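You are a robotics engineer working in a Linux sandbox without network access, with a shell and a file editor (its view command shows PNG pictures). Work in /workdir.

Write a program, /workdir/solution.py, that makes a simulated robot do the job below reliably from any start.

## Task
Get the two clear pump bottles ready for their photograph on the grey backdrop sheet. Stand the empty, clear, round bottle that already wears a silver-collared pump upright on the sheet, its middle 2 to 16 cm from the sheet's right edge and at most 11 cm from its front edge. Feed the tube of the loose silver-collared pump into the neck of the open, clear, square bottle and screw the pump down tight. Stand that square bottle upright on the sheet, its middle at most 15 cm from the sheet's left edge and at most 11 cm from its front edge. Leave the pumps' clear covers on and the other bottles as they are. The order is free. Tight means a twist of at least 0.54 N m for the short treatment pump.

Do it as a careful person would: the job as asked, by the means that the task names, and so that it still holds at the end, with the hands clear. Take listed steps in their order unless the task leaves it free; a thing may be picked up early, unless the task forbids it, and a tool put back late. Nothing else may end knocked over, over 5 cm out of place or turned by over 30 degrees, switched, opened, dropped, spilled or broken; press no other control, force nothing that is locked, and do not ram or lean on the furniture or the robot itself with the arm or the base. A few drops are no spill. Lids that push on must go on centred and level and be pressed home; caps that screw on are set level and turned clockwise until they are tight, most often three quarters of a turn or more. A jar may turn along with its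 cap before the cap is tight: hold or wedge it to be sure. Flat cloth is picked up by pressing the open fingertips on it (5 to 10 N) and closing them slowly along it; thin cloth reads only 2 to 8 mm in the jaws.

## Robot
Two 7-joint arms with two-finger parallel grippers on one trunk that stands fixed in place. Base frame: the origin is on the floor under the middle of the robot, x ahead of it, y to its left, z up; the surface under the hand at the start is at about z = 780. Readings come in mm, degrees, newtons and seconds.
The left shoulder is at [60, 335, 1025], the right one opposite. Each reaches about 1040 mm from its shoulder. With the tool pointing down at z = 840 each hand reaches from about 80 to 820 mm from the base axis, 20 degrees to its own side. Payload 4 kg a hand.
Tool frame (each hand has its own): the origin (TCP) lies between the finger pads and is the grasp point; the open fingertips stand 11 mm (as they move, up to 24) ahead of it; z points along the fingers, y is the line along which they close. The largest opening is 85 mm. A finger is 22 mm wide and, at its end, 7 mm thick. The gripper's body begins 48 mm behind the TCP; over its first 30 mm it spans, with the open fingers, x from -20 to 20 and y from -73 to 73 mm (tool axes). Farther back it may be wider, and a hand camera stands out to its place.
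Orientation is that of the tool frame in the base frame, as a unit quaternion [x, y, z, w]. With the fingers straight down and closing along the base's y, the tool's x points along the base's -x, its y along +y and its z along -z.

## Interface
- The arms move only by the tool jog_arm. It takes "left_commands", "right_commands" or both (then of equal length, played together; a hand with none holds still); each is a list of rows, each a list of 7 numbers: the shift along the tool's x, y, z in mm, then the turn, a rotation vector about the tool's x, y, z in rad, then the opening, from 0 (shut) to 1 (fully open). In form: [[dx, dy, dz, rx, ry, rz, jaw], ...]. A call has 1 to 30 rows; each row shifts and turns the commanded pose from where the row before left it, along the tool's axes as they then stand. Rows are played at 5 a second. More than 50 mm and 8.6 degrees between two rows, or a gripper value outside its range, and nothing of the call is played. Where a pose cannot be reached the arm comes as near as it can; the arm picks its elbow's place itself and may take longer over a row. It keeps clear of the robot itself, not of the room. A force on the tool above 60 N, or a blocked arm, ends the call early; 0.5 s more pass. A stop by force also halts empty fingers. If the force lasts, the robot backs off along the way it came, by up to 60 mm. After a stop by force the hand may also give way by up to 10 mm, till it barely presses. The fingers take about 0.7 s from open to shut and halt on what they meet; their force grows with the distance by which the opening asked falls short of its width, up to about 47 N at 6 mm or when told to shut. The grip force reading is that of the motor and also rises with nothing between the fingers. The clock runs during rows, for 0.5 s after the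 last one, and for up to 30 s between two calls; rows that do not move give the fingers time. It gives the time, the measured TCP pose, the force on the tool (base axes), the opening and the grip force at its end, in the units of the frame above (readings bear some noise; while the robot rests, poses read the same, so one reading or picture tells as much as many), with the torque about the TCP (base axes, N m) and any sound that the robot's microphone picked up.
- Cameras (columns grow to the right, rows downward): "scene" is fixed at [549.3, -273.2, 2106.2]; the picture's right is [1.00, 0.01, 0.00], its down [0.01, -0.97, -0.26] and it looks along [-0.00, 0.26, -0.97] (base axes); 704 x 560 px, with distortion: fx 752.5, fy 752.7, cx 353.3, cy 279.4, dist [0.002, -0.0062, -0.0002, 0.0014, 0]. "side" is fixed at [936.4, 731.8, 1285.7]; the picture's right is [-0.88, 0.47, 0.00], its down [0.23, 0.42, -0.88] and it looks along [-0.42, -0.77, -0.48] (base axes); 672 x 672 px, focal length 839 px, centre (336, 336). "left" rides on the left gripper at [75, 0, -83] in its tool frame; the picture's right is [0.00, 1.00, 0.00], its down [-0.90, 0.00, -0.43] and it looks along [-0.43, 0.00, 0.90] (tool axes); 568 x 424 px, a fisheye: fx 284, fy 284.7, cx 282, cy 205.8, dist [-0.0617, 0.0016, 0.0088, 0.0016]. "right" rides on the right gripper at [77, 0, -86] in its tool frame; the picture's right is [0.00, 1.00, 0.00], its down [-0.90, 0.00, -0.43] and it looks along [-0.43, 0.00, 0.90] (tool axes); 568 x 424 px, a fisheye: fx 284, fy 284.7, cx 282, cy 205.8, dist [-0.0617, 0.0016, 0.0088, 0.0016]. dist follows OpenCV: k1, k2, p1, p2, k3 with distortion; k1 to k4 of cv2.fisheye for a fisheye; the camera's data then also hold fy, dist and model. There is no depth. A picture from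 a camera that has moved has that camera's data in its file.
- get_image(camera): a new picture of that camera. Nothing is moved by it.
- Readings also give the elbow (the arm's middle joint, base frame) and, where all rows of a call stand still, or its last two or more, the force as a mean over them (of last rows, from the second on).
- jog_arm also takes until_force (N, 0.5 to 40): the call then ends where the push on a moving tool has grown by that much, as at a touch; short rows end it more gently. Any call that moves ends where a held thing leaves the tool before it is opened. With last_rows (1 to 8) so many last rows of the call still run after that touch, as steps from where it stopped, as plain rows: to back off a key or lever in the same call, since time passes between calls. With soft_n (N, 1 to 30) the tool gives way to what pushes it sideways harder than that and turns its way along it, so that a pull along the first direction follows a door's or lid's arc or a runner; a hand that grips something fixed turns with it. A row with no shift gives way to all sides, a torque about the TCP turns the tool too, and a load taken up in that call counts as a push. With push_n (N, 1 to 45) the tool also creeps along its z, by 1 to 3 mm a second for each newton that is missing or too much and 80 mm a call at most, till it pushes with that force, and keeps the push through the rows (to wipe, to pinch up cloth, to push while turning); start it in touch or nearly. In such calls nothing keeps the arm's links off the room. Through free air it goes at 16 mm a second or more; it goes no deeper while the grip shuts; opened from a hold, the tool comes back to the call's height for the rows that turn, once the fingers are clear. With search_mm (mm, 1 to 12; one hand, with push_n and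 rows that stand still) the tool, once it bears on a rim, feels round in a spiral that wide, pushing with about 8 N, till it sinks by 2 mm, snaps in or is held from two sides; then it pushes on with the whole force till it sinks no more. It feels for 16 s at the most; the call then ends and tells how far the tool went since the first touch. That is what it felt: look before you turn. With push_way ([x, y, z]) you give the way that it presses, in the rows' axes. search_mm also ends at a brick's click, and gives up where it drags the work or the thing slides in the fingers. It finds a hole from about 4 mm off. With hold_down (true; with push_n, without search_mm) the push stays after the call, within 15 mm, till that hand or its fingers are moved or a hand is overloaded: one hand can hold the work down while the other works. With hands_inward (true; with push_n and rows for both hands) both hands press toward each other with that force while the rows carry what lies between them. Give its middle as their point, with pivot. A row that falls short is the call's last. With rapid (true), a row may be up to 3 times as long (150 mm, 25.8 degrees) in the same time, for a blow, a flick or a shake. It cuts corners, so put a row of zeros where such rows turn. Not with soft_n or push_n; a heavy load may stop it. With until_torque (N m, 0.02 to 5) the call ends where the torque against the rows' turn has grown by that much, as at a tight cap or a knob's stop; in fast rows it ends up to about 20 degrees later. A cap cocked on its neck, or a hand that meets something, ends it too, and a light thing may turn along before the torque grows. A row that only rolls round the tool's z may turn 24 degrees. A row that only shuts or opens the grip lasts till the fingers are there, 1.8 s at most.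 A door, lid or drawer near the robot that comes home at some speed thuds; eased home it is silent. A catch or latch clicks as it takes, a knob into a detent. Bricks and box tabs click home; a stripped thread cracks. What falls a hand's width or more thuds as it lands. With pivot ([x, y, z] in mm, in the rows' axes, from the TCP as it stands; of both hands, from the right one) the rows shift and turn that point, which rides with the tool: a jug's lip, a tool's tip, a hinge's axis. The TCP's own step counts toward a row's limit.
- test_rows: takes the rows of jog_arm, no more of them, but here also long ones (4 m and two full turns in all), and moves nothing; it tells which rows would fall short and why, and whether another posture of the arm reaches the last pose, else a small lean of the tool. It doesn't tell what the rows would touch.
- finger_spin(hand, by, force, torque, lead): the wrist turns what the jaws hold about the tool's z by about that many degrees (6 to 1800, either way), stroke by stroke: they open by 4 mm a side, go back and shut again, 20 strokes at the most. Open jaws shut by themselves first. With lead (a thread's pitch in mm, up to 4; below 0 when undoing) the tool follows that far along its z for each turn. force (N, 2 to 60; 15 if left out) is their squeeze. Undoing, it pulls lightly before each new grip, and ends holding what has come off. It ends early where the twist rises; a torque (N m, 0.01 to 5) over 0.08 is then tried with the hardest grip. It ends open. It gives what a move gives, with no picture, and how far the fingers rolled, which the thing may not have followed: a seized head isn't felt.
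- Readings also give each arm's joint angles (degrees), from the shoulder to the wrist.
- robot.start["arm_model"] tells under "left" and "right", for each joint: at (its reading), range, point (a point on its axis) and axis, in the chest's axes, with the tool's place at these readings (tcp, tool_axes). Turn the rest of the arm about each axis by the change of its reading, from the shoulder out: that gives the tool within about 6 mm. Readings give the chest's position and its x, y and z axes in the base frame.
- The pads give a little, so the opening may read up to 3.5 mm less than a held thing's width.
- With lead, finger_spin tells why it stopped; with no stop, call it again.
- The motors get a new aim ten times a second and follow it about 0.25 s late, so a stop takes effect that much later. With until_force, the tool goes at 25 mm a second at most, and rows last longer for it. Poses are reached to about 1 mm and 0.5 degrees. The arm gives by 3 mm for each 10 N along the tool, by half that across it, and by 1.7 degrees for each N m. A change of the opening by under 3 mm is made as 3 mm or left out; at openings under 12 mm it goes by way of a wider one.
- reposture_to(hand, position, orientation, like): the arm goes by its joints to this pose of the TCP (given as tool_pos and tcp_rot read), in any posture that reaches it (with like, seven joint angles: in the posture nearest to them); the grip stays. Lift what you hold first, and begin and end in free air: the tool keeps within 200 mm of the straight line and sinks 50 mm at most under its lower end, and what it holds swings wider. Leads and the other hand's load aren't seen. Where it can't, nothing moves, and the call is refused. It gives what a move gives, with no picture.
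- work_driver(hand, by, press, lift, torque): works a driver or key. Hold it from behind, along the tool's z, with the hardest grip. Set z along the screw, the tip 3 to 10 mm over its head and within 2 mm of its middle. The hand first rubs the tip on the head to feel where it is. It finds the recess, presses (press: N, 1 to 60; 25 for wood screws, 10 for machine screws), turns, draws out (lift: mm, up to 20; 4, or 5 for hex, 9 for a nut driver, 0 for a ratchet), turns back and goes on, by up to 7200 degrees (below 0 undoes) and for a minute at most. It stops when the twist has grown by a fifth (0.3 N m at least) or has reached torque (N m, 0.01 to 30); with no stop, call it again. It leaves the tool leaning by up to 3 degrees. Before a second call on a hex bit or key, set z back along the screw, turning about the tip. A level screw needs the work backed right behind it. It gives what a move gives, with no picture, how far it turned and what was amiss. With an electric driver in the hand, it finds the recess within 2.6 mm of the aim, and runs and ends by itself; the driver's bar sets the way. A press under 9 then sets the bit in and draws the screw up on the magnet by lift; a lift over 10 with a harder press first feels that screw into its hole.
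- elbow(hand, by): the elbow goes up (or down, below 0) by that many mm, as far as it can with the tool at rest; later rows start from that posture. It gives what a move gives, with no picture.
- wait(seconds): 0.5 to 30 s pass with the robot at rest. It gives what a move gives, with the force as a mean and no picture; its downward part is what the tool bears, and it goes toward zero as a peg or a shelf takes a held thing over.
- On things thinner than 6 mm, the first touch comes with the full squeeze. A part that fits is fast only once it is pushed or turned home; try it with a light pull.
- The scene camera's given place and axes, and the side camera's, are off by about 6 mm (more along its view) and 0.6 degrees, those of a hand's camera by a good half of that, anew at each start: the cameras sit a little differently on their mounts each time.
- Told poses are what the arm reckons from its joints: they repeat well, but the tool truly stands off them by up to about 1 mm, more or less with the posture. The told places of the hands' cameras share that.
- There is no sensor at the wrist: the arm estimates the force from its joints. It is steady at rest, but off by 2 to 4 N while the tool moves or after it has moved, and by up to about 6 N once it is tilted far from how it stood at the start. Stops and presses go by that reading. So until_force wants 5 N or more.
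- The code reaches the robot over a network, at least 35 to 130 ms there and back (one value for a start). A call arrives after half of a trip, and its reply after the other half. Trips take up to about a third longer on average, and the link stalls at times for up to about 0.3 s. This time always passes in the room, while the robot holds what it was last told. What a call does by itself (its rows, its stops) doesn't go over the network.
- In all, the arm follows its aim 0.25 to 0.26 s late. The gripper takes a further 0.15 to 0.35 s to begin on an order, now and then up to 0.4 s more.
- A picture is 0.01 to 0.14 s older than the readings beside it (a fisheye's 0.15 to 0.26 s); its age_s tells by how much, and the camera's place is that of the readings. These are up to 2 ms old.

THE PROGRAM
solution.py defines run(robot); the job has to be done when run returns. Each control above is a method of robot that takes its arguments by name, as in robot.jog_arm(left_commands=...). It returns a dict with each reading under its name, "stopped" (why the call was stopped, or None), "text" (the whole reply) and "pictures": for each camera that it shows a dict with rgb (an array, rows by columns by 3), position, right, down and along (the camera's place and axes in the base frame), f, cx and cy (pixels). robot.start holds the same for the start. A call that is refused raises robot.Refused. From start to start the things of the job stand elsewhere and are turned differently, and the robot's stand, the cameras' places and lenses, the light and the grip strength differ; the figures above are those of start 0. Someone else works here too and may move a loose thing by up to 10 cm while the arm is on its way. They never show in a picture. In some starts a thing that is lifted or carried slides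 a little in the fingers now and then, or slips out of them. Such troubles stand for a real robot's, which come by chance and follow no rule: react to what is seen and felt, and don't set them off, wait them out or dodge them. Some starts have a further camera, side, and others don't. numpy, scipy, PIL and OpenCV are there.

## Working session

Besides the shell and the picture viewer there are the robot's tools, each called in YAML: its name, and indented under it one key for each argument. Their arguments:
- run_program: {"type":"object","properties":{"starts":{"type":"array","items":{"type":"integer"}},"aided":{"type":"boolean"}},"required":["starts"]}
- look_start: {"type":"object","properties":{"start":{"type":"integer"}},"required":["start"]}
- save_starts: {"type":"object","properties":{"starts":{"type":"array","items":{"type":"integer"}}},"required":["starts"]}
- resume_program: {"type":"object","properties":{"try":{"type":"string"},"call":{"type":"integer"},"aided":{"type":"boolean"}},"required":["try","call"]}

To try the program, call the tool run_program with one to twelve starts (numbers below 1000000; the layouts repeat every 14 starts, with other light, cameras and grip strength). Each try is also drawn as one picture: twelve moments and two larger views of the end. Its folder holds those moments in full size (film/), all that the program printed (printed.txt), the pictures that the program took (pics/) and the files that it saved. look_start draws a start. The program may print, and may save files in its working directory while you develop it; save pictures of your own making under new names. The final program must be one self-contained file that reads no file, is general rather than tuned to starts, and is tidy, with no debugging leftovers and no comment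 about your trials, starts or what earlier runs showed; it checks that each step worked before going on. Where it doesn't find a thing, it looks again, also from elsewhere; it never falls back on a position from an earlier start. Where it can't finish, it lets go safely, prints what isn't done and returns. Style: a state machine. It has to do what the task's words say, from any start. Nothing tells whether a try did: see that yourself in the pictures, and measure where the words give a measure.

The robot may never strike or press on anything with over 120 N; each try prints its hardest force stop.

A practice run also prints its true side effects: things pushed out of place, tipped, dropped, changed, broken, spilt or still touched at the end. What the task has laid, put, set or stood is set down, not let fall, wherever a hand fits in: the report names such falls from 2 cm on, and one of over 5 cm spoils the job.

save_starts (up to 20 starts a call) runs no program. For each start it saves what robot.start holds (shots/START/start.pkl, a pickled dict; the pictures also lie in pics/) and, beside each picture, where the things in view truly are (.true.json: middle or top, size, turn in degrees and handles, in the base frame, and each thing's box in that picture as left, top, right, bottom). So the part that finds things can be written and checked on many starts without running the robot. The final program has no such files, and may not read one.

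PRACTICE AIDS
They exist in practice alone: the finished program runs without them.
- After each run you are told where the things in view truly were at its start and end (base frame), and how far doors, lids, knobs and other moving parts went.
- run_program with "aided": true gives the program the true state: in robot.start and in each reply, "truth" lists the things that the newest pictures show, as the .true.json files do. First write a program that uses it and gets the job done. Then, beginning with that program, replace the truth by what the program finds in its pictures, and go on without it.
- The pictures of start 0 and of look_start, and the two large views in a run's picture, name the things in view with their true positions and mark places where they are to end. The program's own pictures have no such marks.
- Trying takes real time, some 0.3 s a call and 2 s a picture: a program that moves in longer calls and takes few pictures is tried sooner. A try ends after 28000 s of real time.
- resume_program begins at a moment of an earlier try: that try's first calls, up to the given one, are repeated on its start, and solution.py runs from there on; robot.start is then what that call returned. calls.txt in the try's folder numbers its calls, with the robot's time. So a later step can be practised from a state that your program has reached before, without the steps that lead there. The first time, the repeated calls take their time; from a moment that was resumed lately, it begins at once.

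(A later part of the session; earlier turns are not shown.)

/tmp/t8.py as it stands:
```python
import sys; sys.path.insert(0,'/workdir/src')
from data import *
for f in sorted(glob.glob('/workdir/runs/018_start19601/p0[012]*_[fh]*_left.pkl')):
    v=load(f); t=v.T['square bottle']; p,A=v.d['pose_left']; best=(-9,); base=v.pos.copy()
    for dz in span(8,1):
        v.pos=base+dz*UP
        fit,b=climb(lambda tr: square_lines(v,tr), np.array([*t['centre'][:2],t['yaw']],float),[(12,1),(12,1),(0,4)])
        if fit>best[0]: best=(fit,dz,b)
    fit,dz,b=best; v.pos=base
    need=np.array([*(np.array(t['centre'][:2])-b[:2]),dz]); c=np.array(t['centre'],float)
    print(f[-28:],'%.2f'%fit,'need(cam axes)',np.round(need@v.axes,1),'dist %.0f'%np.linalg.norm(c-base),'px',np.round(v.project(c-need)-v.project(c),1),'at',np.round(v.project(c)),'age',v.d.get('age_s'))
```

run_program:
  starts: [19601,11211,30,31,32,33,34,35,36,37,38,39]
  aided: true

```text
start 19601: the program ran to its end; ended at 547 s after 257 calls; force stops 0; side effects: none; picture: runs/018_start19601/film.png
truly, at the start (base frame, mm): round bottle middle [758.0, -84.0, 799.0], turned 103.0 degrees; backdrop's right end top [718.0, -215.0, 780.0], turned -90.0 degrees; square bottle middle [573.0, 49.0, 838.0], turned 141.0 degrees; backdrop's left end top [718.0, 218.0, 780.0], turned -90.0 degrees; overcap middle [487.0, -171.0, 794.0], turned -89.0 degrees; clear square bottle pump head middle [485.0, -171.0, 794.0], slid to -0.0 (shut 0.0, open 5.0); short treatment pump middle [553.0, -171.0, 794.0], turned -89.0 degrees; round bottle middle [717.0, 61.0, 799.0], turned 2.0 degrees; round bottle middle [755.0, 61.0, 799.0], turned 2.0 degrees
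truly, at the end (base frame, mm): round bottle middle [716.0, -215.0, 843.0], turned 55.0 degrees; backdrop's right end top [718.0, -215.0, 780.0], turned -90.0 degrees; square bottle middle [719.0, 220.0, 838.0], turned 135.0 degrees; backdrop's left end top [718.0, 218.0, 780.0], turned -90.0 degrees; overcap middle [716.0, -215.0, 923.0], turned 55.0 degrees; clear round bottle pump head middle [716.0, -215.0, 925.0], slid to -0.0 (shut 0.0, open 5.0); treatment pump middle [716.0, -215.0, 853.0], turned 55.0 degrees; overcap middle [719.0, 220.0, 915.0], turned -146.0 degrees; clear square bottle pump head middle [719.0, 220.0, 917.0], slid to -0.0 (shut 0.0, open 5.0); short treatment pump middle [719.0, 220.0, 849.0], turned -146.0 degrees; round bottle middle [717.0, 61.0, 799.0], turned 2.0 degrees; round bottle middle [755.0, 61.0, 799.0], turned 2.0 degrees; round bottle middle [793.0, 62.0, 799.0], turned 1.0 degrees; slim bottle middle [795.0, 360.0, 854.0], turned -90.0 degrees; round bottle middle [830.0, 64.0, 799.0], turned -179.0 degrees; overcap middle [827.0, -497.0, 927.0], turned -90.0 degrees
truly, parts that move: clear square bottle pump head slides from 0 (shut) to 5 (open) mm: -0 at the start, -0 to -0 on the way, -0 at the end; brown slim bottle pump head slides from 0 (shut) to 5 (open) mm: -0 at the start, -0 to -0 on the way, -0 at the end; clear round bottle pump head slides from 0 (shut) to 5 (open) mm: -0 at the start, -0 to -0 on the way, -0 at the end; clear lotion sample bottle pump head slides from 0 (shut) to 5 (open) mm: -0 at the start, -0 to -0 on the way, -0 at the end
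t38 hold_square SETBACK the square bottle has left the work spot
t90 hold_square SETBACK the square bottle has left the work spot
FAULT not down
t304 unscrew MOVED short treatment pump [ 0. -2. 11.] now [560.0, 29.0, 859.0] 44.0 0 hands [13, 67]
Both bottles stand ready on the sheet. t=546 24 states ['unscrew', 'reseat']

start 11211: the program ran to its end; ended at 421 s after 228 calls; force stops 0; side effects: none; picture: runs/018_start11211/film.png
truly, at the start (base frame, mm): round bottle middle [758.0, -84.0, 799.0], turned 103.0 degrees; backdrop's right end top [718.0, -215.0, 780.0], turned -90.0 degrees; square bottle middle [577.0, 70.0, 838.0], turned -90.0 degrees; backdrop's left end top [718.0, 218.0, 780.0], turned -90.0 degrees; overcap middle [487.0, -171.0, 794.0], turned -89.0 degrees; clear square bottle pump head middle [485.0, -171.0, 794.0], slid to -0.0 (shut 0.0, open 5.0); short treatment pump middle [553.0, -171.0, 794.0], turned -89.0 degrees; round bottle middle [717.0, 61.0, 799.0], turned 2.0 degrees; round bottle middle [755.0, 61.0, 799.0], turned 2.0 degrees
truly, at the end (base frame, mm): round bottle middle [716.0, -218.0, 843.0], turned 57.0 degrees; backdrop's right end top [718.0, -215.0, 780.0], turned -90.0 degrees; square bottle middle [715.0, 217.0, 838.0], turned -46.0 degrees; backdrop's left end top [718.0, 218.0, 780.0], turned -90.0 degrees; overcap middle [716.0, -218.0, 923.0], turned 57.0 degrees; clear round bottle pump head middle [716.0, -218.0, 925.0], slid to -0.0 (shut 0.0, open 5.0); overcap middle [715.0, 217.0, 915.0], turned -113.0 degrees; clear square bottle pump head middle [715.0, 217.0, 917.0], slid to -0.0 (shut 0.0, open 5.0); treatment pump middle [716.0, -218.0, 853.0], turned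 57.0 degrees; short treatment pump middle [715.0, 217.0, 849.0], turned -113.0 degrees; round bottle middle [717.0, 61.0, 799.0], turned 2.0 degrees; round bottle middle [755.0, 61.0, 799.0], turned 2.0 degrees; round bottle middle [793.0, 62.0, 799.0], turned 1.0 degrees; round bottle middle [830.0, 64.0, 799.0], turned -179.0 degrees; slim bottle middle [795.0, 360.0, 854.0], turned -90.0 degrees; overcap middle [827.0, -497.0, 927.0], turned -90.0 degrees
truly, parts that move: clear square bottle pump head slides from 0 (shut) to 5 (open) mm: -0 at the start, -0 to -0 on the way, -0 at the end; brown slim bottle pump head slides from 0 (shut) to 5 (open) mm: -0 at the start, -0 to -0 on the way, -0 at the end; clear round bottle pump head slides from 0 (shut) to 5 (open) mm: -0 at the start, -0 to -0 on the way, -0 at the end; clear lotion sample bottle pump head slides from 0 (shut) to 5 (open) mm: -0 at the start, -0 to -0 on the way, -0 at the end
FAULT goal
FAULT goal
Both bottles stand ready on the sheet. t=421 17 states ['move_standing', 'move_standing']

start 30: the program ran to its end; ended at 299 s after 162 calls; force stops 0; side effects: none; picture: runs/018_start30/film.png
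truly, at the start (base frame, mm): round bottle middle [758.0, -84.0, 799.0], turned 103.0 degrees; backdrop's right end top [718.0, -215.0, 780.0], turned -90.0 degrees; square bottle middle [550.0, 62.0, 838.0], turned 9.0 degrees; backdrop's left end top [718.0, 218.0, 780.0], turned -90.0 degrees; clear square bottle pump head middle [485.0, -171.0, 794.0], slid to -0.0 (shut 0.0, open 5.0); overcap middle [487.0, -171.0, 794.0], turned -89.0 degrees; short treatment pump middle [553.0, -171.0, 794.0], turned -89.0 degrees; round bottle middle [717.0, 61.0, 799.0], turned 2.0 degrees; round bottle middle [755.0, 61.0, 799.0], turned 2.0 degrees; overcap middle [827.0, -497.0, 927.0], turned -90.0 degrees; clear lotion sample bottle pump head middle [827.0, -497.0, 929.0], slid to -0.0 (shut 0.0, open 5.0)
truly, at the end (base frame, mm): round bottle middle [717.0, -213.0, 843.0], turned 56.0 degrees; backdrop's right end top [718.0, -215.0, 780.0], turned -90.0 degrees; square bottle middle [718.0, 217.0, 838.0], turned 45.0 degrees; backdrop's left end top [718.0, 218.0, 780.0], turned -90.0 degrees; overcap middle [717.0, -213.0, 923.0], turned 56.0 degrees; clear round bottle pump head middle [717.0, -213.0, 925.0], slid to -0.0 (shut 0.0, open 5.0); treatment pump middle [717.0, -213.0, 853.0], turned 56.0 degrees; overcap middle [718.0, 217.0, 915.0], turned -117.0 degrees; clear square bottle pump head middle [718.0, 217.0, 917.0], slid to -0.0 (shut 0.0, open 5.0); short treatment pump middle [718.0, 217.0, 849.0], turned -117.0 degrees; round bottle middle [717.0, 61.0, 799.0], turned 2.0 degrees; round bottle middle [755.0, 61.0, 799.0], turned 2.0 degrees; round bottle middle [793.0, 62.0, 799.0], turned 1.0 degrees; round bottle middle [830.0, 64.0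, 799.0], turned -179.0 degrees; slim bottle middle [795.0, 360.0, 854.0], turned -90.0 degrees; overcap middle [827.0, -497.0, 927.0], turned -90.0 degrees
truly, parts that move: clear square bottle pump head slides from 0 (shut) to 5 (open) mm: -0 at the start, -0 to -0 on the way, -0 at the end; clear lotion sample bottle pump head slides from 0 (shut) to 5 (open) mm: -0 at the start, -0 to -0 on the way, -0 at the end; clear round bottle pump head slides from 0 (shut) to 5 (open) mm: -0 at the start, -0 to -0 on the way, -0 at the end
Both bottles stand ready on the sheet. t=299 13 states []

start 31: the program ran to its end; ended at 376 s after 222 calls; force stops 0; side effects: none; picture: runs/018_start31/film.png
truly, at the start (base frame, mm): round bottle middle [808.0, -134.0, 799.0], turned 103.0 degrees; backdrop's right end top [768.0, -265.0, 780.0], turned -90.0 degrees; square bottle middle [611.0, 15.0, 838.0], turned 99.0 degrees; backdrop's left end top [768.0, 168.0, 780.0], turned -90.0 degrees; overcap middle [537.0, -204.0, 793.0], turned -90.0 degrees; clear square bottle pump head middle [535.0, -204.0, 793.0], slid to -0.0 (shut 0.0, open 5.0); short treatment pump middle [603.0, -204.0, 793.0], turned -90.0 degrees; round bottle middle [767.0, 11.0, 799.0], turned 2.0 degrees
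truly, at the end (base frame, mm): round bottle middle [766.0, -265.0, 843.0], turned 56.0 degrees; backdrop's right end top [768.0, -265.0, 780.0], turned -90.0 degrees; square bottle middle [766.0, 167.0, 838.0], turned 136.0 degrees; backdrop's left end top [768.0, 168.0, 780.0], turned -90.0 degrees; overcap middle [766.0, 167.0, 915.0], turned -107.0 degrees; clear square bottle pump head middle [766.0, 167.0, 917.0], slid to -0.0 (shut 0.0, open 5.0); overcap middle [766.0, -265.0, 924.0], turned 56.0 degrees; clear round bottle pump head middle [766.0, -265.0, 925.0], slid to -0.0 (shut 0.0, open 5.0); short treatment pump middle [766.0, 167.0, 849.0], turned -107.0 degrees; treatment pump middle [766.0, -265.0, 853.0], turned 56.0 degrees; round bottle middle [767.0, 11.0, 799.0], turned 2.0 degrees; round bottle middle [805.0, 11.0, 799.0], turned 2.0 degrees; slim bottle middle [845.0, 310.0, 854.0], turned -90.0 degrees; round bottle middle [843.0, 12.0, 799.0], turned 1.0 degrees; overcap middle [840.0, 445.0, 946.0], turned -90.0 degrees; brown slim bottle pump head middle [840.0, 445.0, 948.0], slid to -0.0 (shut 0.0, open 5.0)
truly, parts that move: clear square bottle pump head slides from 0 (shut) to 5 (open) mm: -0 at the start, -0 to -0 on the way, -0 at the end; brown slim bottle pump head slides from 0 (shut) to 5 (open) mm: -0 at the start, -0 to -0 on the way, -0 at the end; clear round bottle pump head slides from 0 (shut) to 5 (open) mm: -0 at the start, -0 to -0 on the way, -0 at the end; clear lotion sample bottle pump head slides from 0 (shut) to 5 (open) mm: -0 at the start, -0 to -0 on the way, -0 at the end
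t56 fetch_pump SETBACK the loose pump slipped out of the right hand
Both bottles stand ready on the sheet. t=376 18 states []

start 32: the program ran to its end; ended at 323 s after 165 calls; force stops 0; side effects: none; picture: runs/018_start32/film.png
truly, at the start (base frame, mm): round bottle middle [808.0, -84.0, 799.0], turned 103.0 degrees; backdrop's right end top [768.0, -215.0, 780.0], turned -90.0 degrees; square bottle middle [594.0, 42.0, 838.0], turned -5.0 degrees; backdrop's left end top [768.0, 218.0, 780.0], turned -90.0 degrees; overcap middle [537.0, -154.0, 793.0], turned -90.0 degrees; clear square bottle pump head middle [535.0, -154.0, 793.0], slid to -0.0 (shut 0.0, open 5.0); short treatment pump middle [603.0, -154.0, 793.0], turned -90.0 degrees
truly, at the end (base frame, mm): round bottle middle [767.0, -214.0, 843.0], turned 57.0 degrees; backdrop's right end top [768.0, -215.0, 780.0], turned -90.0 degrees; square bottle middle [768.0, 215.0, 839.0], turned 44.0 degrees; backdrop's left end top [768.0, 218.0, 780.0], turned -90.0 degrees; overcap middle [767.0, -214.0, 923.0], turned 57.0 degrees; clear round bottle pump head middle [767.0, -213.0, 925.0], slid to -0.0 (shut 0.0, open 5.0); overcap middle [768.0, 215.0, 915.0], turned -46.0 degrees; clear square bottle pump head middle [768.0, 215.0, 917.0], slid to -0.0 (shut 0.0, open 5.0); treatment pump middle [767.0, -214.0, 853.0], turned 57.0 degrees; short treatment pump middle [768.0, 215.0, 849.0], turned -46.0 degrees; round bottle middle [767.0, 61.0, 799.0], turned 2.0 degrees; round bottle middle [805.0, 61.0, 799.0], turned 2.0 degrees; round bottle middle [843.0, 62.0, 799.0], turned 1.0 degrees; slim bottle middle [845.0, 360.0, 854.0], turned -90.0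 degrees; round bottle middle [880.0, 64.0, 799.0], turned -179.0 degrees
truly, parts that move: clear square bottle pump head slides from 0 (shut) to 5 (open) mm: -0 at the start, -0 to -0 on the way, -0 at the end; clear round bottle pump head slides from 0 (shut) to 5 (open) mm: -0 at the start, -0 to -0 on the way, -0 at the end; clear lotion sample bottle pump head slides from 0 (shut) to 5 (open) mm: -0 at the start, -0 to -0 on the way, -0 at the end
Both bottles stand ready on the sheet. t=323 13 states []

start 33: the program ran to its end; ended at 308 s after 158 calls; force stops 0; side effects: none; picture: runs/018_start33/film.png
truly, at the start (base frame, mm): round bottle middle [758.0, -134.0, 799.0], turned 103.0 degrees; backdrop's right end top [718.0, -265.0, 780.0], turned -90.0 degrees; square bottle middle [575.0, -12.0, 838.0], turned -114.0 degrees; backdrop's left end top [718.0, 168.0, 780.0], turned -90.0 degrees; clear square bottle pump head middle [485.0, -221.0, 794.0], slid to -0.0 (shut 0.0, open 5.0); overcap middle [487.0, -221.0, 794.0], turned -89.0 degrees; short treatment pump middle [553.0, -221.0, 794.0], turned -89.0 degrees; round bottle middle [717.0, 11.0, 799.0], turned 2.0 degrees; round bottle middle [755.0, 11.0, 799.0], turned 2.0 degrees; round bottle middle [793.0, 12.0, 799.0], turned 1.0 degrees; round bottle middle [830.0, 14.0, 799.0], turned -179.0 degrees; slim bottle middle [795.0, 310.0, 854.0], turned -90.0 degrees
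truly, at the end (base frame, mm): round bottle middle [715.0, -262.0, 843.0], turned 56.0 degrees; backdrop's right end top [718.0, -265.0, 780.0], turned -90.0 degrees; square bottle middle [715.0, 167.0, 838.0], turned -136.0 degrees; backdrop's left end top [718.0, 168.0, 780.0], turned -90.0 degrees; overcap middle [715.0, 167.0, 915.0], turned -116.0 degrees; clear square bottle pump head middle [715.0, 167.0, 917.0], slid to -0.0 (shut 0.0, open 5.0); overcap middle [715.0, -262.0, 923.0], turned 56.0 degrees; clear round bottle pump head middle [715.0, -262.0, 925.0], slid to -0.0 (shut 0.0, open 5.0); short treatment pump middle [715.0, 167.0, 849.0], turned -116.0 degrees; treatment pump middle [715.0, -262.0, 853.0], turned 56.0 degrees; round bottle middle [717.0, 11.0, 799.0], turned 2.0 degrees; round bottle middle [755.0, 11.0, 799.0], turned 2.0 degrees; slim bottle middle [795.0, 310.0, 854.0], turned -90.0 degrees; round bottle middle [793.0, 12.0, 799.0], turned 1.0 degrees; overcap middle [790.0, 445.0, 946.0], turned -90.0 degrees; brown slim bottle pump head middle [790.0, 445.0, 948.0], slid to -0.0 (shut 0.0, open 5.0)
truly, parts that move: clear square bottle pump head slides from 0 (shut) to 5 (open) mm: -0 at the start, -0 to -0 on the way, -0 at the end; brown slim bottle pump head slides from 0 (shut) to 5 (open) mm: -0 at the start, -0 to -0 on the way, -0 at the end; clear round bottle pump head slides from 0 (shut) to 5 (open) mm: -0 at the start, -0 to -0 on the way, -0 at the end; clear lotion sample bottle pump head slides from 0 (shut) to 5 (open) mm: -0 at the start, -0 to -0 on the way, -0 at the end
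Both bottles stand ready on the sheet. t=307 13 states []

start 34: the program ran to its end; ended at 294 s after 159 calls; force stops 0; side effects: none; picture: runs/018_start34/film.png
truly, at the start (base frame, mm): round bottle middle [808.0, -134.0, 799.0], turned 103.0 degrees; backdrop's right end top [768.0, -265.0, 780.0], turned -90.0 degrees; square bottle middle [600.0, 16.0, 838.0], turned -29.0 degrees; backdrop's left end top [768.0, 168.0, 780.0], turned -90.0 degrees; overcap middle [537.0, -221.0, 794.0], turned -89.0 degrees; clear square bottle pump head middle [535.0, -221.0, 794.0], slid to -0.0 (shut 0.0, open 5.0); short treatment pump middle [603.0, -221.0, 794.0], turned -89.0 degrees; round bottle middle [767.0, 11.0, 799.0], turned 2.0 degrees; slim bottle middle [845.0, 310.0, 854.0], turned -90.0 degrees; slim bottle middle [835.0, 375.0, 854.0], turned -90.0 degrees; round bottle middle [805.0, 11.0, 799.0], turned 2.0 degrees; overcap middle [840.0, 445.0, 946.0], turned -90.0 degrees; brown slim bottle pump head middle [840.0, 445.0, 948.0], slid to -0.0 (shut 0.0, open 5.0); medium treatment pump middle [840.0, 445.0, 864.0], turned -90.0 degrees
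truly, at the end (base frame, mm): round bottle middle [766.0, -260.0, 843.0], turned 57.0 degrees; backdrop's right end top [768.0, -265.0, 780.0], turned -90.0 degrees; square bottle middle [766.0, 168.0, 838.0], turned -45.0 degrees; backdrop's left end top [768.0, 168.0, 780.0], turned -90.0 degrees; overcap middle [766.0, 168.0, 915.0], turned -114.0 degrees; clear square bottle pump head middle [766.0, 168.0, 917.0], slid to -0.0 (shut 0.0, open 5.0); overcap middle [766.0, -260.0, 924.0], turned 57.0 degrees; clear round bottle pump head middle [766.0, -260.0, 925.0], slid to -0.0 (shut 0.0, open 5.0); short treatment pump middle [766.0, 168.0, 849.0], turned -114.0 degrees; treatment pump middle [766.0, -260.0, 853.0], turned 57.0 degrees; round bottle middle [767.0, 11.0, 799.0], turned 2.0 degrees; round bottle middle [805.0, 11.0, 799.0], turned 2.0 degrees; slim bottle middle [845.0, 310.0, 854.0], turned -90.0 degrees; round bottle middle [843.0, 12.0, 799.0], turned 1.0 degrees; overcap middle [840.0, 445.0, 946.0], turned -90.0 degrees; brown slim bottle pump head middle [840.0, 445.0, 948.0], slid to -0.0 (shut 0.0, open 5.0)
truly, parts that move: clear square bottle pump head slides from 0 (shut) to 5 (open) mm: -0 at the start, -0 to -0 on the way, -0 at the end; brown slim bottle pump head slides from 0 (shut) to 5 (open) mm: -0 at the start, -0 to -0 on the way, -0 at the end; clear round bottle pump head slides from 0 (shut) to 5 (open) mm: -0 at the start, -0 to -0 on the way, -0 at the end; clear lotion sample bottle pump head slides from 0 (shut) to 5 (open) mm: -0 at the start, -0 to -0 on the way, -0 at the end
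Both bottles stand ready on the sheet. t=294 13 states []

start 35: the program ran to its end; ended at 304 s after 158 calls; force stops 0; side effects: none; picture: runs/018_start35/film.png
truly, at the start (base frame, mm): round bottle middle [758.0, -83.0, 799.0], turned 103.0 degrees; backdrop's right end top [718.0, -215.0, 780.0], turned -90.0 degrees; square bottle middle [569.0, 60.0, 838.0], turned -134.0 degrees; backdrop's left end top [718.0, 218.0, 780.0], turned -90.0 degrees; round bottle middle [717.0, 61.0, 799.0], turned 2.0 degrees; overcap middle [487.0, -171.0, 794.0], turned -89.0 degrees; clear square bottle pump head middle [485.0, -171.0, 794.0], slid to -0.0 (shut 0.0, open 5.0); short treatment pump middle [553.0, -171.0, 794.0], turned -89.0 degrees; round bottle middle [755.0, 61.0, 799.0], turned 2.0 degrees; round bottle middle [793.0, 62.0, 799.0], turned 1.0 degrees; slim bottle middle [795.0, 360.0, 854.0], turned -90.0 degrees; round bottle middle [830.0, 64.0, 799.0], turned -179.0 degrees; slim bottle middle [785.0, 425.0, 854.0], turned -90.0 degrees; overcap middle [790.0, 495.0, 946.0], turned -90.0 degrees; brown slim bottle pump head middle [790.0, 495.0, 948.0], slid to -0.0 (shut 0.0, open 5.0); medium treatment pump middle [790.0, 495.0, 864.0], turned -90.0 degrees
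truly, at the end (base frame, mm): round bottle middle [718.0, -212.0, 843.0], turned 56.0 degrees; backdrop's right end top [718.0, -215.0, 780.0], turned -90.0 degrees; square bottle middle [718.0, 218.0, 839.0], turned -135.0 degrees; backdrop's left end top [718.0, 218.0, 780.0], turned -90.0 degrees; overcap middle [718.0, -212.0, 923.0], turned 56.0 degrees; clear round bottle pump head middle [718.0, -212.0, 925.0], slid to -0.0 (shut 0.0, open 5.0); overcap middle [718.0, 218.0, 915.0], turned -111.0 degrees; clear square bottle pump head middle [718.0, 218.0, 917.0], slid to -0.0 (shut 0.0, open 5.0); treatment pump middle [718.0, -212.0, 853.0], turned 56.0 degrees; short treatment pump middle [718.0, 218.0, 849.0], turned -111.0 degrees; round bottle middle [717.0, 61.0, 799.0], turned 2.0 degrees; round bottle middle [755.0, 61.0, 799.0], turned 2.0 degrees; round bottle middle [793.0, 62.0, 799.0], turned 1.0 degrees; round bottle middle [830.0, 64.0, 799.0], turned -179.0 degrees; slim bottle middle [795.0, 360.0, 854.0], turned -90.0 degrees; overcap middle [827.0, -497.0, 927.0], turned -90.0 degrees
truly, parts that move: clear square bottle pump head slides from 0 (shut) to 5 (open) mm: -0 at the start, -0 to -0 on the way, -0 at the end; brown slim bottle pump head slides from 0 (shut) to 5 (open) mm: -0 at the start, -0 to -0 on the way, -0 at the end; clear round bottle pump head slides from 0 (shut) to 5 (open) mm: -0 at the start, -0 to -0 on the way, -0 at the end; clear lotion sample bottle pump head slides from 0 (shut) to 5 (open) mm: -0 at the start, -0 to -0 on the way, -0 at the end
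Both bottles stand ready on the sheet. t=304 13 states []

start 36: the program ran to its end; ended at 293 s after 158 calls; force stops 0; side effects: none; picture: runs/018_start36/film.png
truly, at the start (base frame, mm): round bottle middle [708.0, -134.0, 799.0], turned 103.0 degrees; backdrop's right end top [668.0, -265.0, 780.0], turned -90.0 degrees; square bottle middle [503.0, 6.0, 838.0], turned 121.0 degrees; backdrop's left end top [668.0, 168.0, 780.0], turned -90.0 degrees; slim bottle middle [745.0, 310.0, 854.0], turned -90.0 degrees; round bottle middle [667.0, 11.0, 799.0], turned 2.0 degrees; overcap middle [437.0, -221.0, 794.0], turned -89.0 degrees; clear square bottle pump head middle [435.0, -221.0, 794.0], slid to -0.0 (shut 0.0, open 5.0); slim bottle middle [735.0, 375.0, 854.0], turned -90.0 degrees; round bottle middle [705.0, 11.0, 799.0], turned 2.0 degrees; short treatment pump middle [503.0, -221.0, 794.0], turned -89.0 degrees; overcap middle [740.0, 445.0, 946.0], turned -90.0 degrees; brown slim bottle pump head middle [740.0, 445.0, 948.0], slid to -0.0 (shut 0.0, open 5.0); medium treatment pump middle [740.0, 445.0, 864.0], turned -90.0 degrees; round bottle middle [743.0, 12.0, 799.0], turned 1.0 degrees; slim bottle middle [740.0, 445.0, 854.0], turned -90.0 degrees
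truly, at the end (base frame, mm): round bottle middle [667.0, -264.0, 843.0], turned 56.0 degrees; backdrop's right end top [668.0, -265.0, 780.0], turned -90.0 degrees; square bottle middle [668.0, 168.0, 838.0], turned 135.0 degrees; backdrop's left end top [668.0, 168.0, 780.0], turned -90.0 degrees; overcap middle [668.0, 168.0, 915.0], turned -115.0 degrees; clear square bottle pump head middle [668.0, 168.0, 917.0], slid to -0.0 (shut 0.0, open 5.0); overcap middle [667.0, -264.0, 923.0], turned 56.0 degrees; clear round bottle pump head middle [667.0, -264.0, 925.0], slid to -0.0 (shut 0.0, open 5.0); short treatment pump middle [668.0, 168.0, 849.0], turned -115.0 degrees; treatment pump middle [667.0, -264.0, 853.0], turned 56.0 degrees; round bottle middle [667.0, 11.0, 799.0], turned 2.0 degrees; slim bottle middle [745.0, 310.0, 854.0], turned -90.0 degrees; round bottle middle [705.0, 11.0, 799.0], turned 2.0 degrees; round bottle middle [743.0, 12.0, 799.0], turned 1.0 degrees; overcap middle [740.0, 445.0, 946.0], turned -90.0 degrees; brown slim bottle pump head middle [740.0, 445.0, 948.0], slid to -0.0 (shut 0.0, open 5.0)
truly, parts that move: clear square bottle pump head slides from 0 (shut) to 5 (open) mm: -0 at the start, -0 to -0 on the way, -0 at the end; brown slim bottle pump head slides from 0 (shut) to 5 (open) mm: -0 at the start, -0 to -0 on the way, -0 at the end; clear round bottle pump head slides from 0 (shut) to 5 (open) mm: -0 at the start, -0 to -0 on the way, -0 at the end; clear lotion sample bottle pump head slides from 0 (shut) to 5 (open) mm: -0 at the start, -0 to -0 on the way, -0 at the end
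t148 stand_square SLID square bottle [-11.  -0.   0.] now [666.0, 170.0, 839.0] 135.0 2 hands [8, 426]
Both bottles stand ready on the sheet. t=293 13 states []

start 37: the program ran to its end; ended at 400 s after 217 calls; force stops 0; side effects: none; picture: runs/018_start37/film.png
truly, at the start (base frame, mm): round bottle middle [758.0, -84.0, 799.0], turned 103.0 degrees; backdrop's right end top [718.0, -215.0, 780.0], turned -90.0 degrees; square bottle middle [575.0, 68.0, 838.0], turned -74.0 degrees; backdrop's left end top [718.0, 218.0, 780.0], turned -90.0 degrees; overcap middle [487.0, -171.0, 794.0], turned -89.0 degrees; clear square bottle pump head middle [485.0, -171.0, 794.0], slid to -0.0 (shut 0.0, open 5.0); short treatment pump middle [553.0, -171.0, 794.0], turned -89.0 degrees; round bottle middle [717.0, 61.0, 799.0], turned 2.0 degrees
truly, at the end (base frame, mm): round bottle middle [716.0, -218.0, 843.0], turned 56.0 degrees; backdrop's right end top [718.0, -215.0, 780.0], turned -90.0 degrees; square bottle middle [719.0, 215.0, 838.0], turned -45.0 degrees; backdrop's left end top [718.0, 218.0, 780.0], turned -90.0 degrees; overcap middle [716.0, -218.0, 923.0], turned 56.0 degrees; clear round bottle pump head middle [716.0, -218.0, 925.0], slid to -0.0 (shut 0.0, open 5.0); overcap middle [719.0, 215.0, 915.0], turned 15.0 degrees; clear square bottle pump head middle [719.0, 215.0, 917.0], slid to -0.0 (shut 0.0, open 5.0); treatment pump middle [716.0, -218.0, 853.0], turned 56.0 degrees; short treatment pump middle [719.0, 215.0, 849.0], turned 15.0 degrees; round bottle middle [717.0, 61.0, 799.0], turned 2.0 degrees; round bottle middle [755.0, 61.0, 799.0], turned 2.0 degrees; round bottle middle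 [793.0, 62.0, 799.0], turned 1.0 degrees; round bottle middle [830.0, 64.0, 799.0], turned -179.0 degrees; slim bottle middle [795.0, 360.0, 854.0], turned -90.0 degrees; slim bottle middle [785.0, 425.0, 854.0], turned -90.0 degrees
truly, parts that move: clear square bottle pump head slides from 0 (shut) to 5 (open) mm: -0 at the start, -0 to -0 on the way, -0 at the end; clear round bottle pump head slides from 0 (shut) to 5 (open) mm: -0 at the start, -0 to -0 on the way, -0 at the end; clear lotion sample bottle pump head slides from 0 (shut) to 5 (open) mm: -0 at the start, -0 to -0 on the way, -0 at the end
t59 fetch_pump SETBACK the loose pump slipped out of the right hand
Both bottles stand ready on the sheet. t=400 18 states []

start 38: the program ran to its end; ended at 309 s after 158 calls; force stops 0; side effects: none; picture: runs/018_start38/film.png
truly, at the start (base frame, mm): round bottle middle [758.0, -84.0, 799.0], turned 103.0 degrees; backdrop's right end top [718.0, -215.0, 780.0], turned -90.0 degrees; square bottle middle [571.0, 68.0, 838.0], turned 26.0 degrees; backdrop's left end top [718.0, 218.0, 780.0], turned -90.0 degrees; overcap middle [487.0, -171.0, 794.0], turned -89.0 degrees; clear square bottle pump head middle [485.0, -171.0, 794.0], slid to -0.0 (shut 0.0, open 5.0); short treatment pump middle [553.0, -171.0, 794.0], turned -89.0 degrees; round bottle middle [717.0, 61.0, 799.0], turned 2.0 degrees; round bottle middle [755.0, 61.0, 799.0], turned 2.0 degrees
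truly, at the end (base frame, mm): round bottle middle [719.0, -215.0, 843.0], turned 56.0 degrees; backdrop's right end top [718.0, -215.0, 780.0], turned -90.0 degrees; square bottle middle [720.0, 218.0, 838.0], turned 43.0 degrees; backdrop's left end top [718.0, 218.0, 780.0], turned -90.0 degrees; overcap middle [719.0, -215.0, 924.0], turned 56.0 degrees; clear round bottle pump head middle [719.0, -214.0, 925.0], slid to -0.0 (shut 0.0, open 5.0); overcap middle [720.0, 218.0, 915.0], turned -114.0 degrees; clear square bottle pump head middle [720.0, 218.0, 917.0], slid to -0.0 (shut 0.0, open 5.0); treatment pump middle [719.0, -215.0, 853.0], turned 56.0 degrees; short treatment pump middle [720.0, 218.0, 849.0], turned -114.0 degrees; round bottle middle [717.0, 61.0, 799.0], turned 2.0 degrees; round bottle middle [755.0, 61.0, 799.0], turned 2.0 degrees; round bottle middle [793.0, 62.0, 799.0], turned 1.0 degrees; slim bottle middle [795.0, 360.0, 854.0], turned -90.0 degrees; round bottle middle [830.0, 64.0, 799.0], turned -179.0 degrees; slim bottle middle [785.0, 425.0, 854.0], turned -90.0 degrees
truly, parts that move: clear square bottle pump head slides from 0 (shut) to 5 (open) mm: -0 at the start, -0 to -0 on the way, -0 at the end; clear round bottle pump head slides from 0 (shut) to 5 (open) mm: -0 at the start, -0 to -0 on the way, -0 at the end; clear lotion sample bottle pump head slides from 0 (shut) to 5 (open) mm: -0 at the start, -0 to -0 on the way, -0 at the end
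Both bottles stand ready on the sheet. t=309 13 states []

start 39: the program ran to its end; ended at 294 s after 158 calls; force stops 0; side effects: none; picture: runs/018_start39/film.png
truly, at the start (base frame, mm): round bottle middle [758.0, -84.0, 799.0], turned 103.0 degrees; backdrop's right end top [718.0, -215.0, 780.0], turned -90.0 degrees; square bottle middle [577.0, 70.0, 838.0], turned -90.0 degrees; backdrop's left end top [718.0, 218.0, 780.0], turned -90.0 degrees; overcap middle [487.0, -154.0, 793.0], turned -90.0 degrees; clear square bottle pump head middle [485.0, -154.0, 793.0], slid to -0.0 (shut 0.0, open 5.0); short treatment pump middle [553.0, -154.0, 793.0], turned -90.0 degrees; round bottle middle [717.0, 61.0, 799.0], turned 2.0 degrees; slim bottle middle [795.0, 360.0, 854.0], turned -90.0 degrees; round bottle middle [755.0, 61.0, 799.0], turned 2.0 degrees; slim bottle middle [785.0, 425.0, 854.0], turned -90.0 degrees; overcap middle [790.0, 495.0, 946.0], turned -90.0 degrees; brown slim bottle pump head middle [790.0, 495.0, 948.0], slid to -0.0 (shut 0.0, open 5.0); medium treatment pump middle [790.0, 495.0, 864.0], turned -90.0 degrees; round bottle middle [793.0, 62.0, 799.0], turned 1.0 degrees; slim bottle middle [790.0, 495.0, 854.0], turned -90.0 degrees
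truly, at the end (base frame, mm): round bottle middle [717.0, -212.0, 843.0], turned 57.0 degrees; backdrop's right end top [718.0, -215.0, 780.0], turned -90.0 degrees; square bottle middle [718.0, 219.0, 838.0], turned -45.0 degrees; backdrop's left end top [718.0, 218.0, 780.0], turned -90.0 degrees; overcap middle [717.0, -212.0, 923.0], turned 57.0 degrees; clear round bottle pump head middle [716.0, -212.0, 925.0], slid to -0.0 (shut 0.0, open 5.0); overcap middle [718.0, 219.0, 915.0], turned -46.0 degrees; clear square bottle pump head middle [718.0, 219.0, 917.0], slid to -0.0 (shut 0.0, open 5.0); treatment pump middle [717.0, -212.0, 853.0], turned 57.0 degrees; short treatment pump middle [718.0, 219.0, 849.0], turned -46.0 degrees; round bottle middle [717.0, 61.0, 799.0], turned 2.0 degrees; round bottle middle [755.0, 61.0, 799.0], turned 2.0 degrees; round bottle middle [793.0, 62.0, 799.0], turned 1.0 degrees; round bottle middle [830.0, 64.0, 799.0], turned -179.0 degrees; slim bottle middle [795.0, 360.0, 854.0], turned -90.0 degrees; overcap middle [827.0, -497.0, 927.0], turned -90.0 degrees
truly, parts that move: clear square bottle pump head slides from 0 (shut) to 5 (open) mm: -0 at the start, -0 to -0 on the way, -0 at the end; brown slim bottle pump head slides from 0 (shut) to 5 (open) mm: -0 at the start, -0 to -0 on the way, -0 at the end; clear round bottle pump head slides from 0 (shut) to 5 (open) mm: -0 at the start, -0 to -0 on the way, -0 at the end; clear lotion sample bottle pump head slides from 0 (shut) to 5 (open) mm: -0 at the start, -0 to -0 on the way, -0 at the end
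Both bottles stand ready on the sheet. t=294 13 states []
```

```bash
cd /workdir; grep -A4 "== hold_square" runs/018_start19601/log.txt | grep -E "fit_open|^t" | cut -c1-130; cd src; sed -i "s/017_start19601\/p0\[01\]\*_left/018_start19601\/p0[012]*_[fh]*_left/" /tmp/t8.py; python3 /tmp/t8.py; cd ..; grep -E "find_tip|fit_collar|fit_tube" runs/018_start19601/log.txt | cut -c1-110
```

```text
t38 l [540.   82.1 849.7] -70 10 F [5.4, -1.9, 3.6] gap 70.3 J [-50, 100, -73, 115, -9, 2, 116]   
    fit_open (2.002016, open square bottle [554.   36.5 896. ] [ 0.  0. 57.] 26)
t89 l [539.   82.8 850.1] -70 10 F [4.7, -2.1, 4.3] gap 70.8 J [-50, 100, -73, 116, 9, 1, 98]   
    fit_open (2.6654909, open square bottle [554.5  36.5 896. ] [ 0.  0. 57.] 18)
t140 l [540.3  81.6 849.8] -70 10 F [4.5, -2.6, 3.2] gap 70.3 J [-50, 101, -73, 115, 9, 2, 99]   
    fit_open (2.1348667, open square bottle [559.   32.5 896. ] [ 0.  0. 57.] 22)
t142 l [556.5  34.2 835.1] -70 10 F [4.8, -1.6, 3.7] gap 70.3 J [-43, 103, -74, 111, 10, -2, 98]   
1/p005_fetch_square_left.pkl 2.15 need(cam axes) [-1.5  2.3 -7.8] dist 232 px [1.9 0.4] at [279. 113.] age 0.243
1/p006_fetch_square_left.pkl 3.03 need(cam axes) [-1.5 -0.3 -2.4] dist 187 px [2.3 0.5] at [283. 198.] age 0.232
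01/p007_hold_square_left.pkl 3.52 need(cam axes) [-2.  -2.6 -4.9] dist 155 px [3.3 4.1] at [288. 223.] age 0.24
1/p012_fetch_square_left.pkl 2.76 need(cam axes) [-2.2  3.4 -6.1] dist 233 px [ 2.5 -1.5] at [286. 113.] age 0.213
1/p013_fetch_square_left.pkl 2.47 need(cam axes) [-0.9  0.1 -1.1] dist 187 px [ 1.4 -0. ] at [281. 198.] age 0.232
01/p014_hold_square_left.pkl 3.94 need(cam axes) [-1.9 -3.7 -1.8] dist 158 px [3.3 6.3] at [285. 220.] age 0.243
1/p019_fetch_square_left.pkl 2.76 need(cam axes) [-1.8  3.8  0.7] dist 233 px [ 2.2 -4.6] at [284. 116.] age 0.229
1/p020_fetch_square_left.pkl 2.61 need(cam axes) [-0.5  1.8  0.8] dist 187 px [ 0.7 -2.7] at [282. 199.] age 0.218
01/p021_hold_square_left.pkl 3.44 need(cam axes) [-1.3 -2.9 -2.8] dist 156 px [2.2 4.9] at [285. 223.] age 0.215
01/p022_hold_square_left.pkl 3.05 need(cam axes) [-1.9 -2.8 -1.2] dist 110 px [4.8 6.2] at [283. 275.] age 0.217
9601/p025_feed_tube_left.pkl 2.97 need(cam axes) [-1.6 -2.4 -3.6] dist 109 px [4.1 3.5] at [282. 276.] age 0.238
9601/p027_feed_tube_left.pkl 2.67 need(cam axes) [-1.6 -2.4 -3.6] dist 109 px [4.1 3.5] at [282. 276.] age 0.243
    find_tip [558.1  36.  913. ] aim [557.7  29.9 912. ]
    find_tip [555.7  29.5 896.1] aim [557.7  29.9 902. ]
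    fit_tube (0.6695943, loose pump [555.1  29.7 917.5] [ 0.  0. 57.])
    fit_collar (1.6578174, -4.50)
    fit_collar (1.8068569, -8.75)
    fit_collar (1.8334029, -8.50)
    fit_tube (0.6370663, loose pump [556.5  29.5 901. ] [-1. -0. 57.])
    fit_collar (1.7125876, -3.25)
    fit_collar (1.8333472, -7.75)
```

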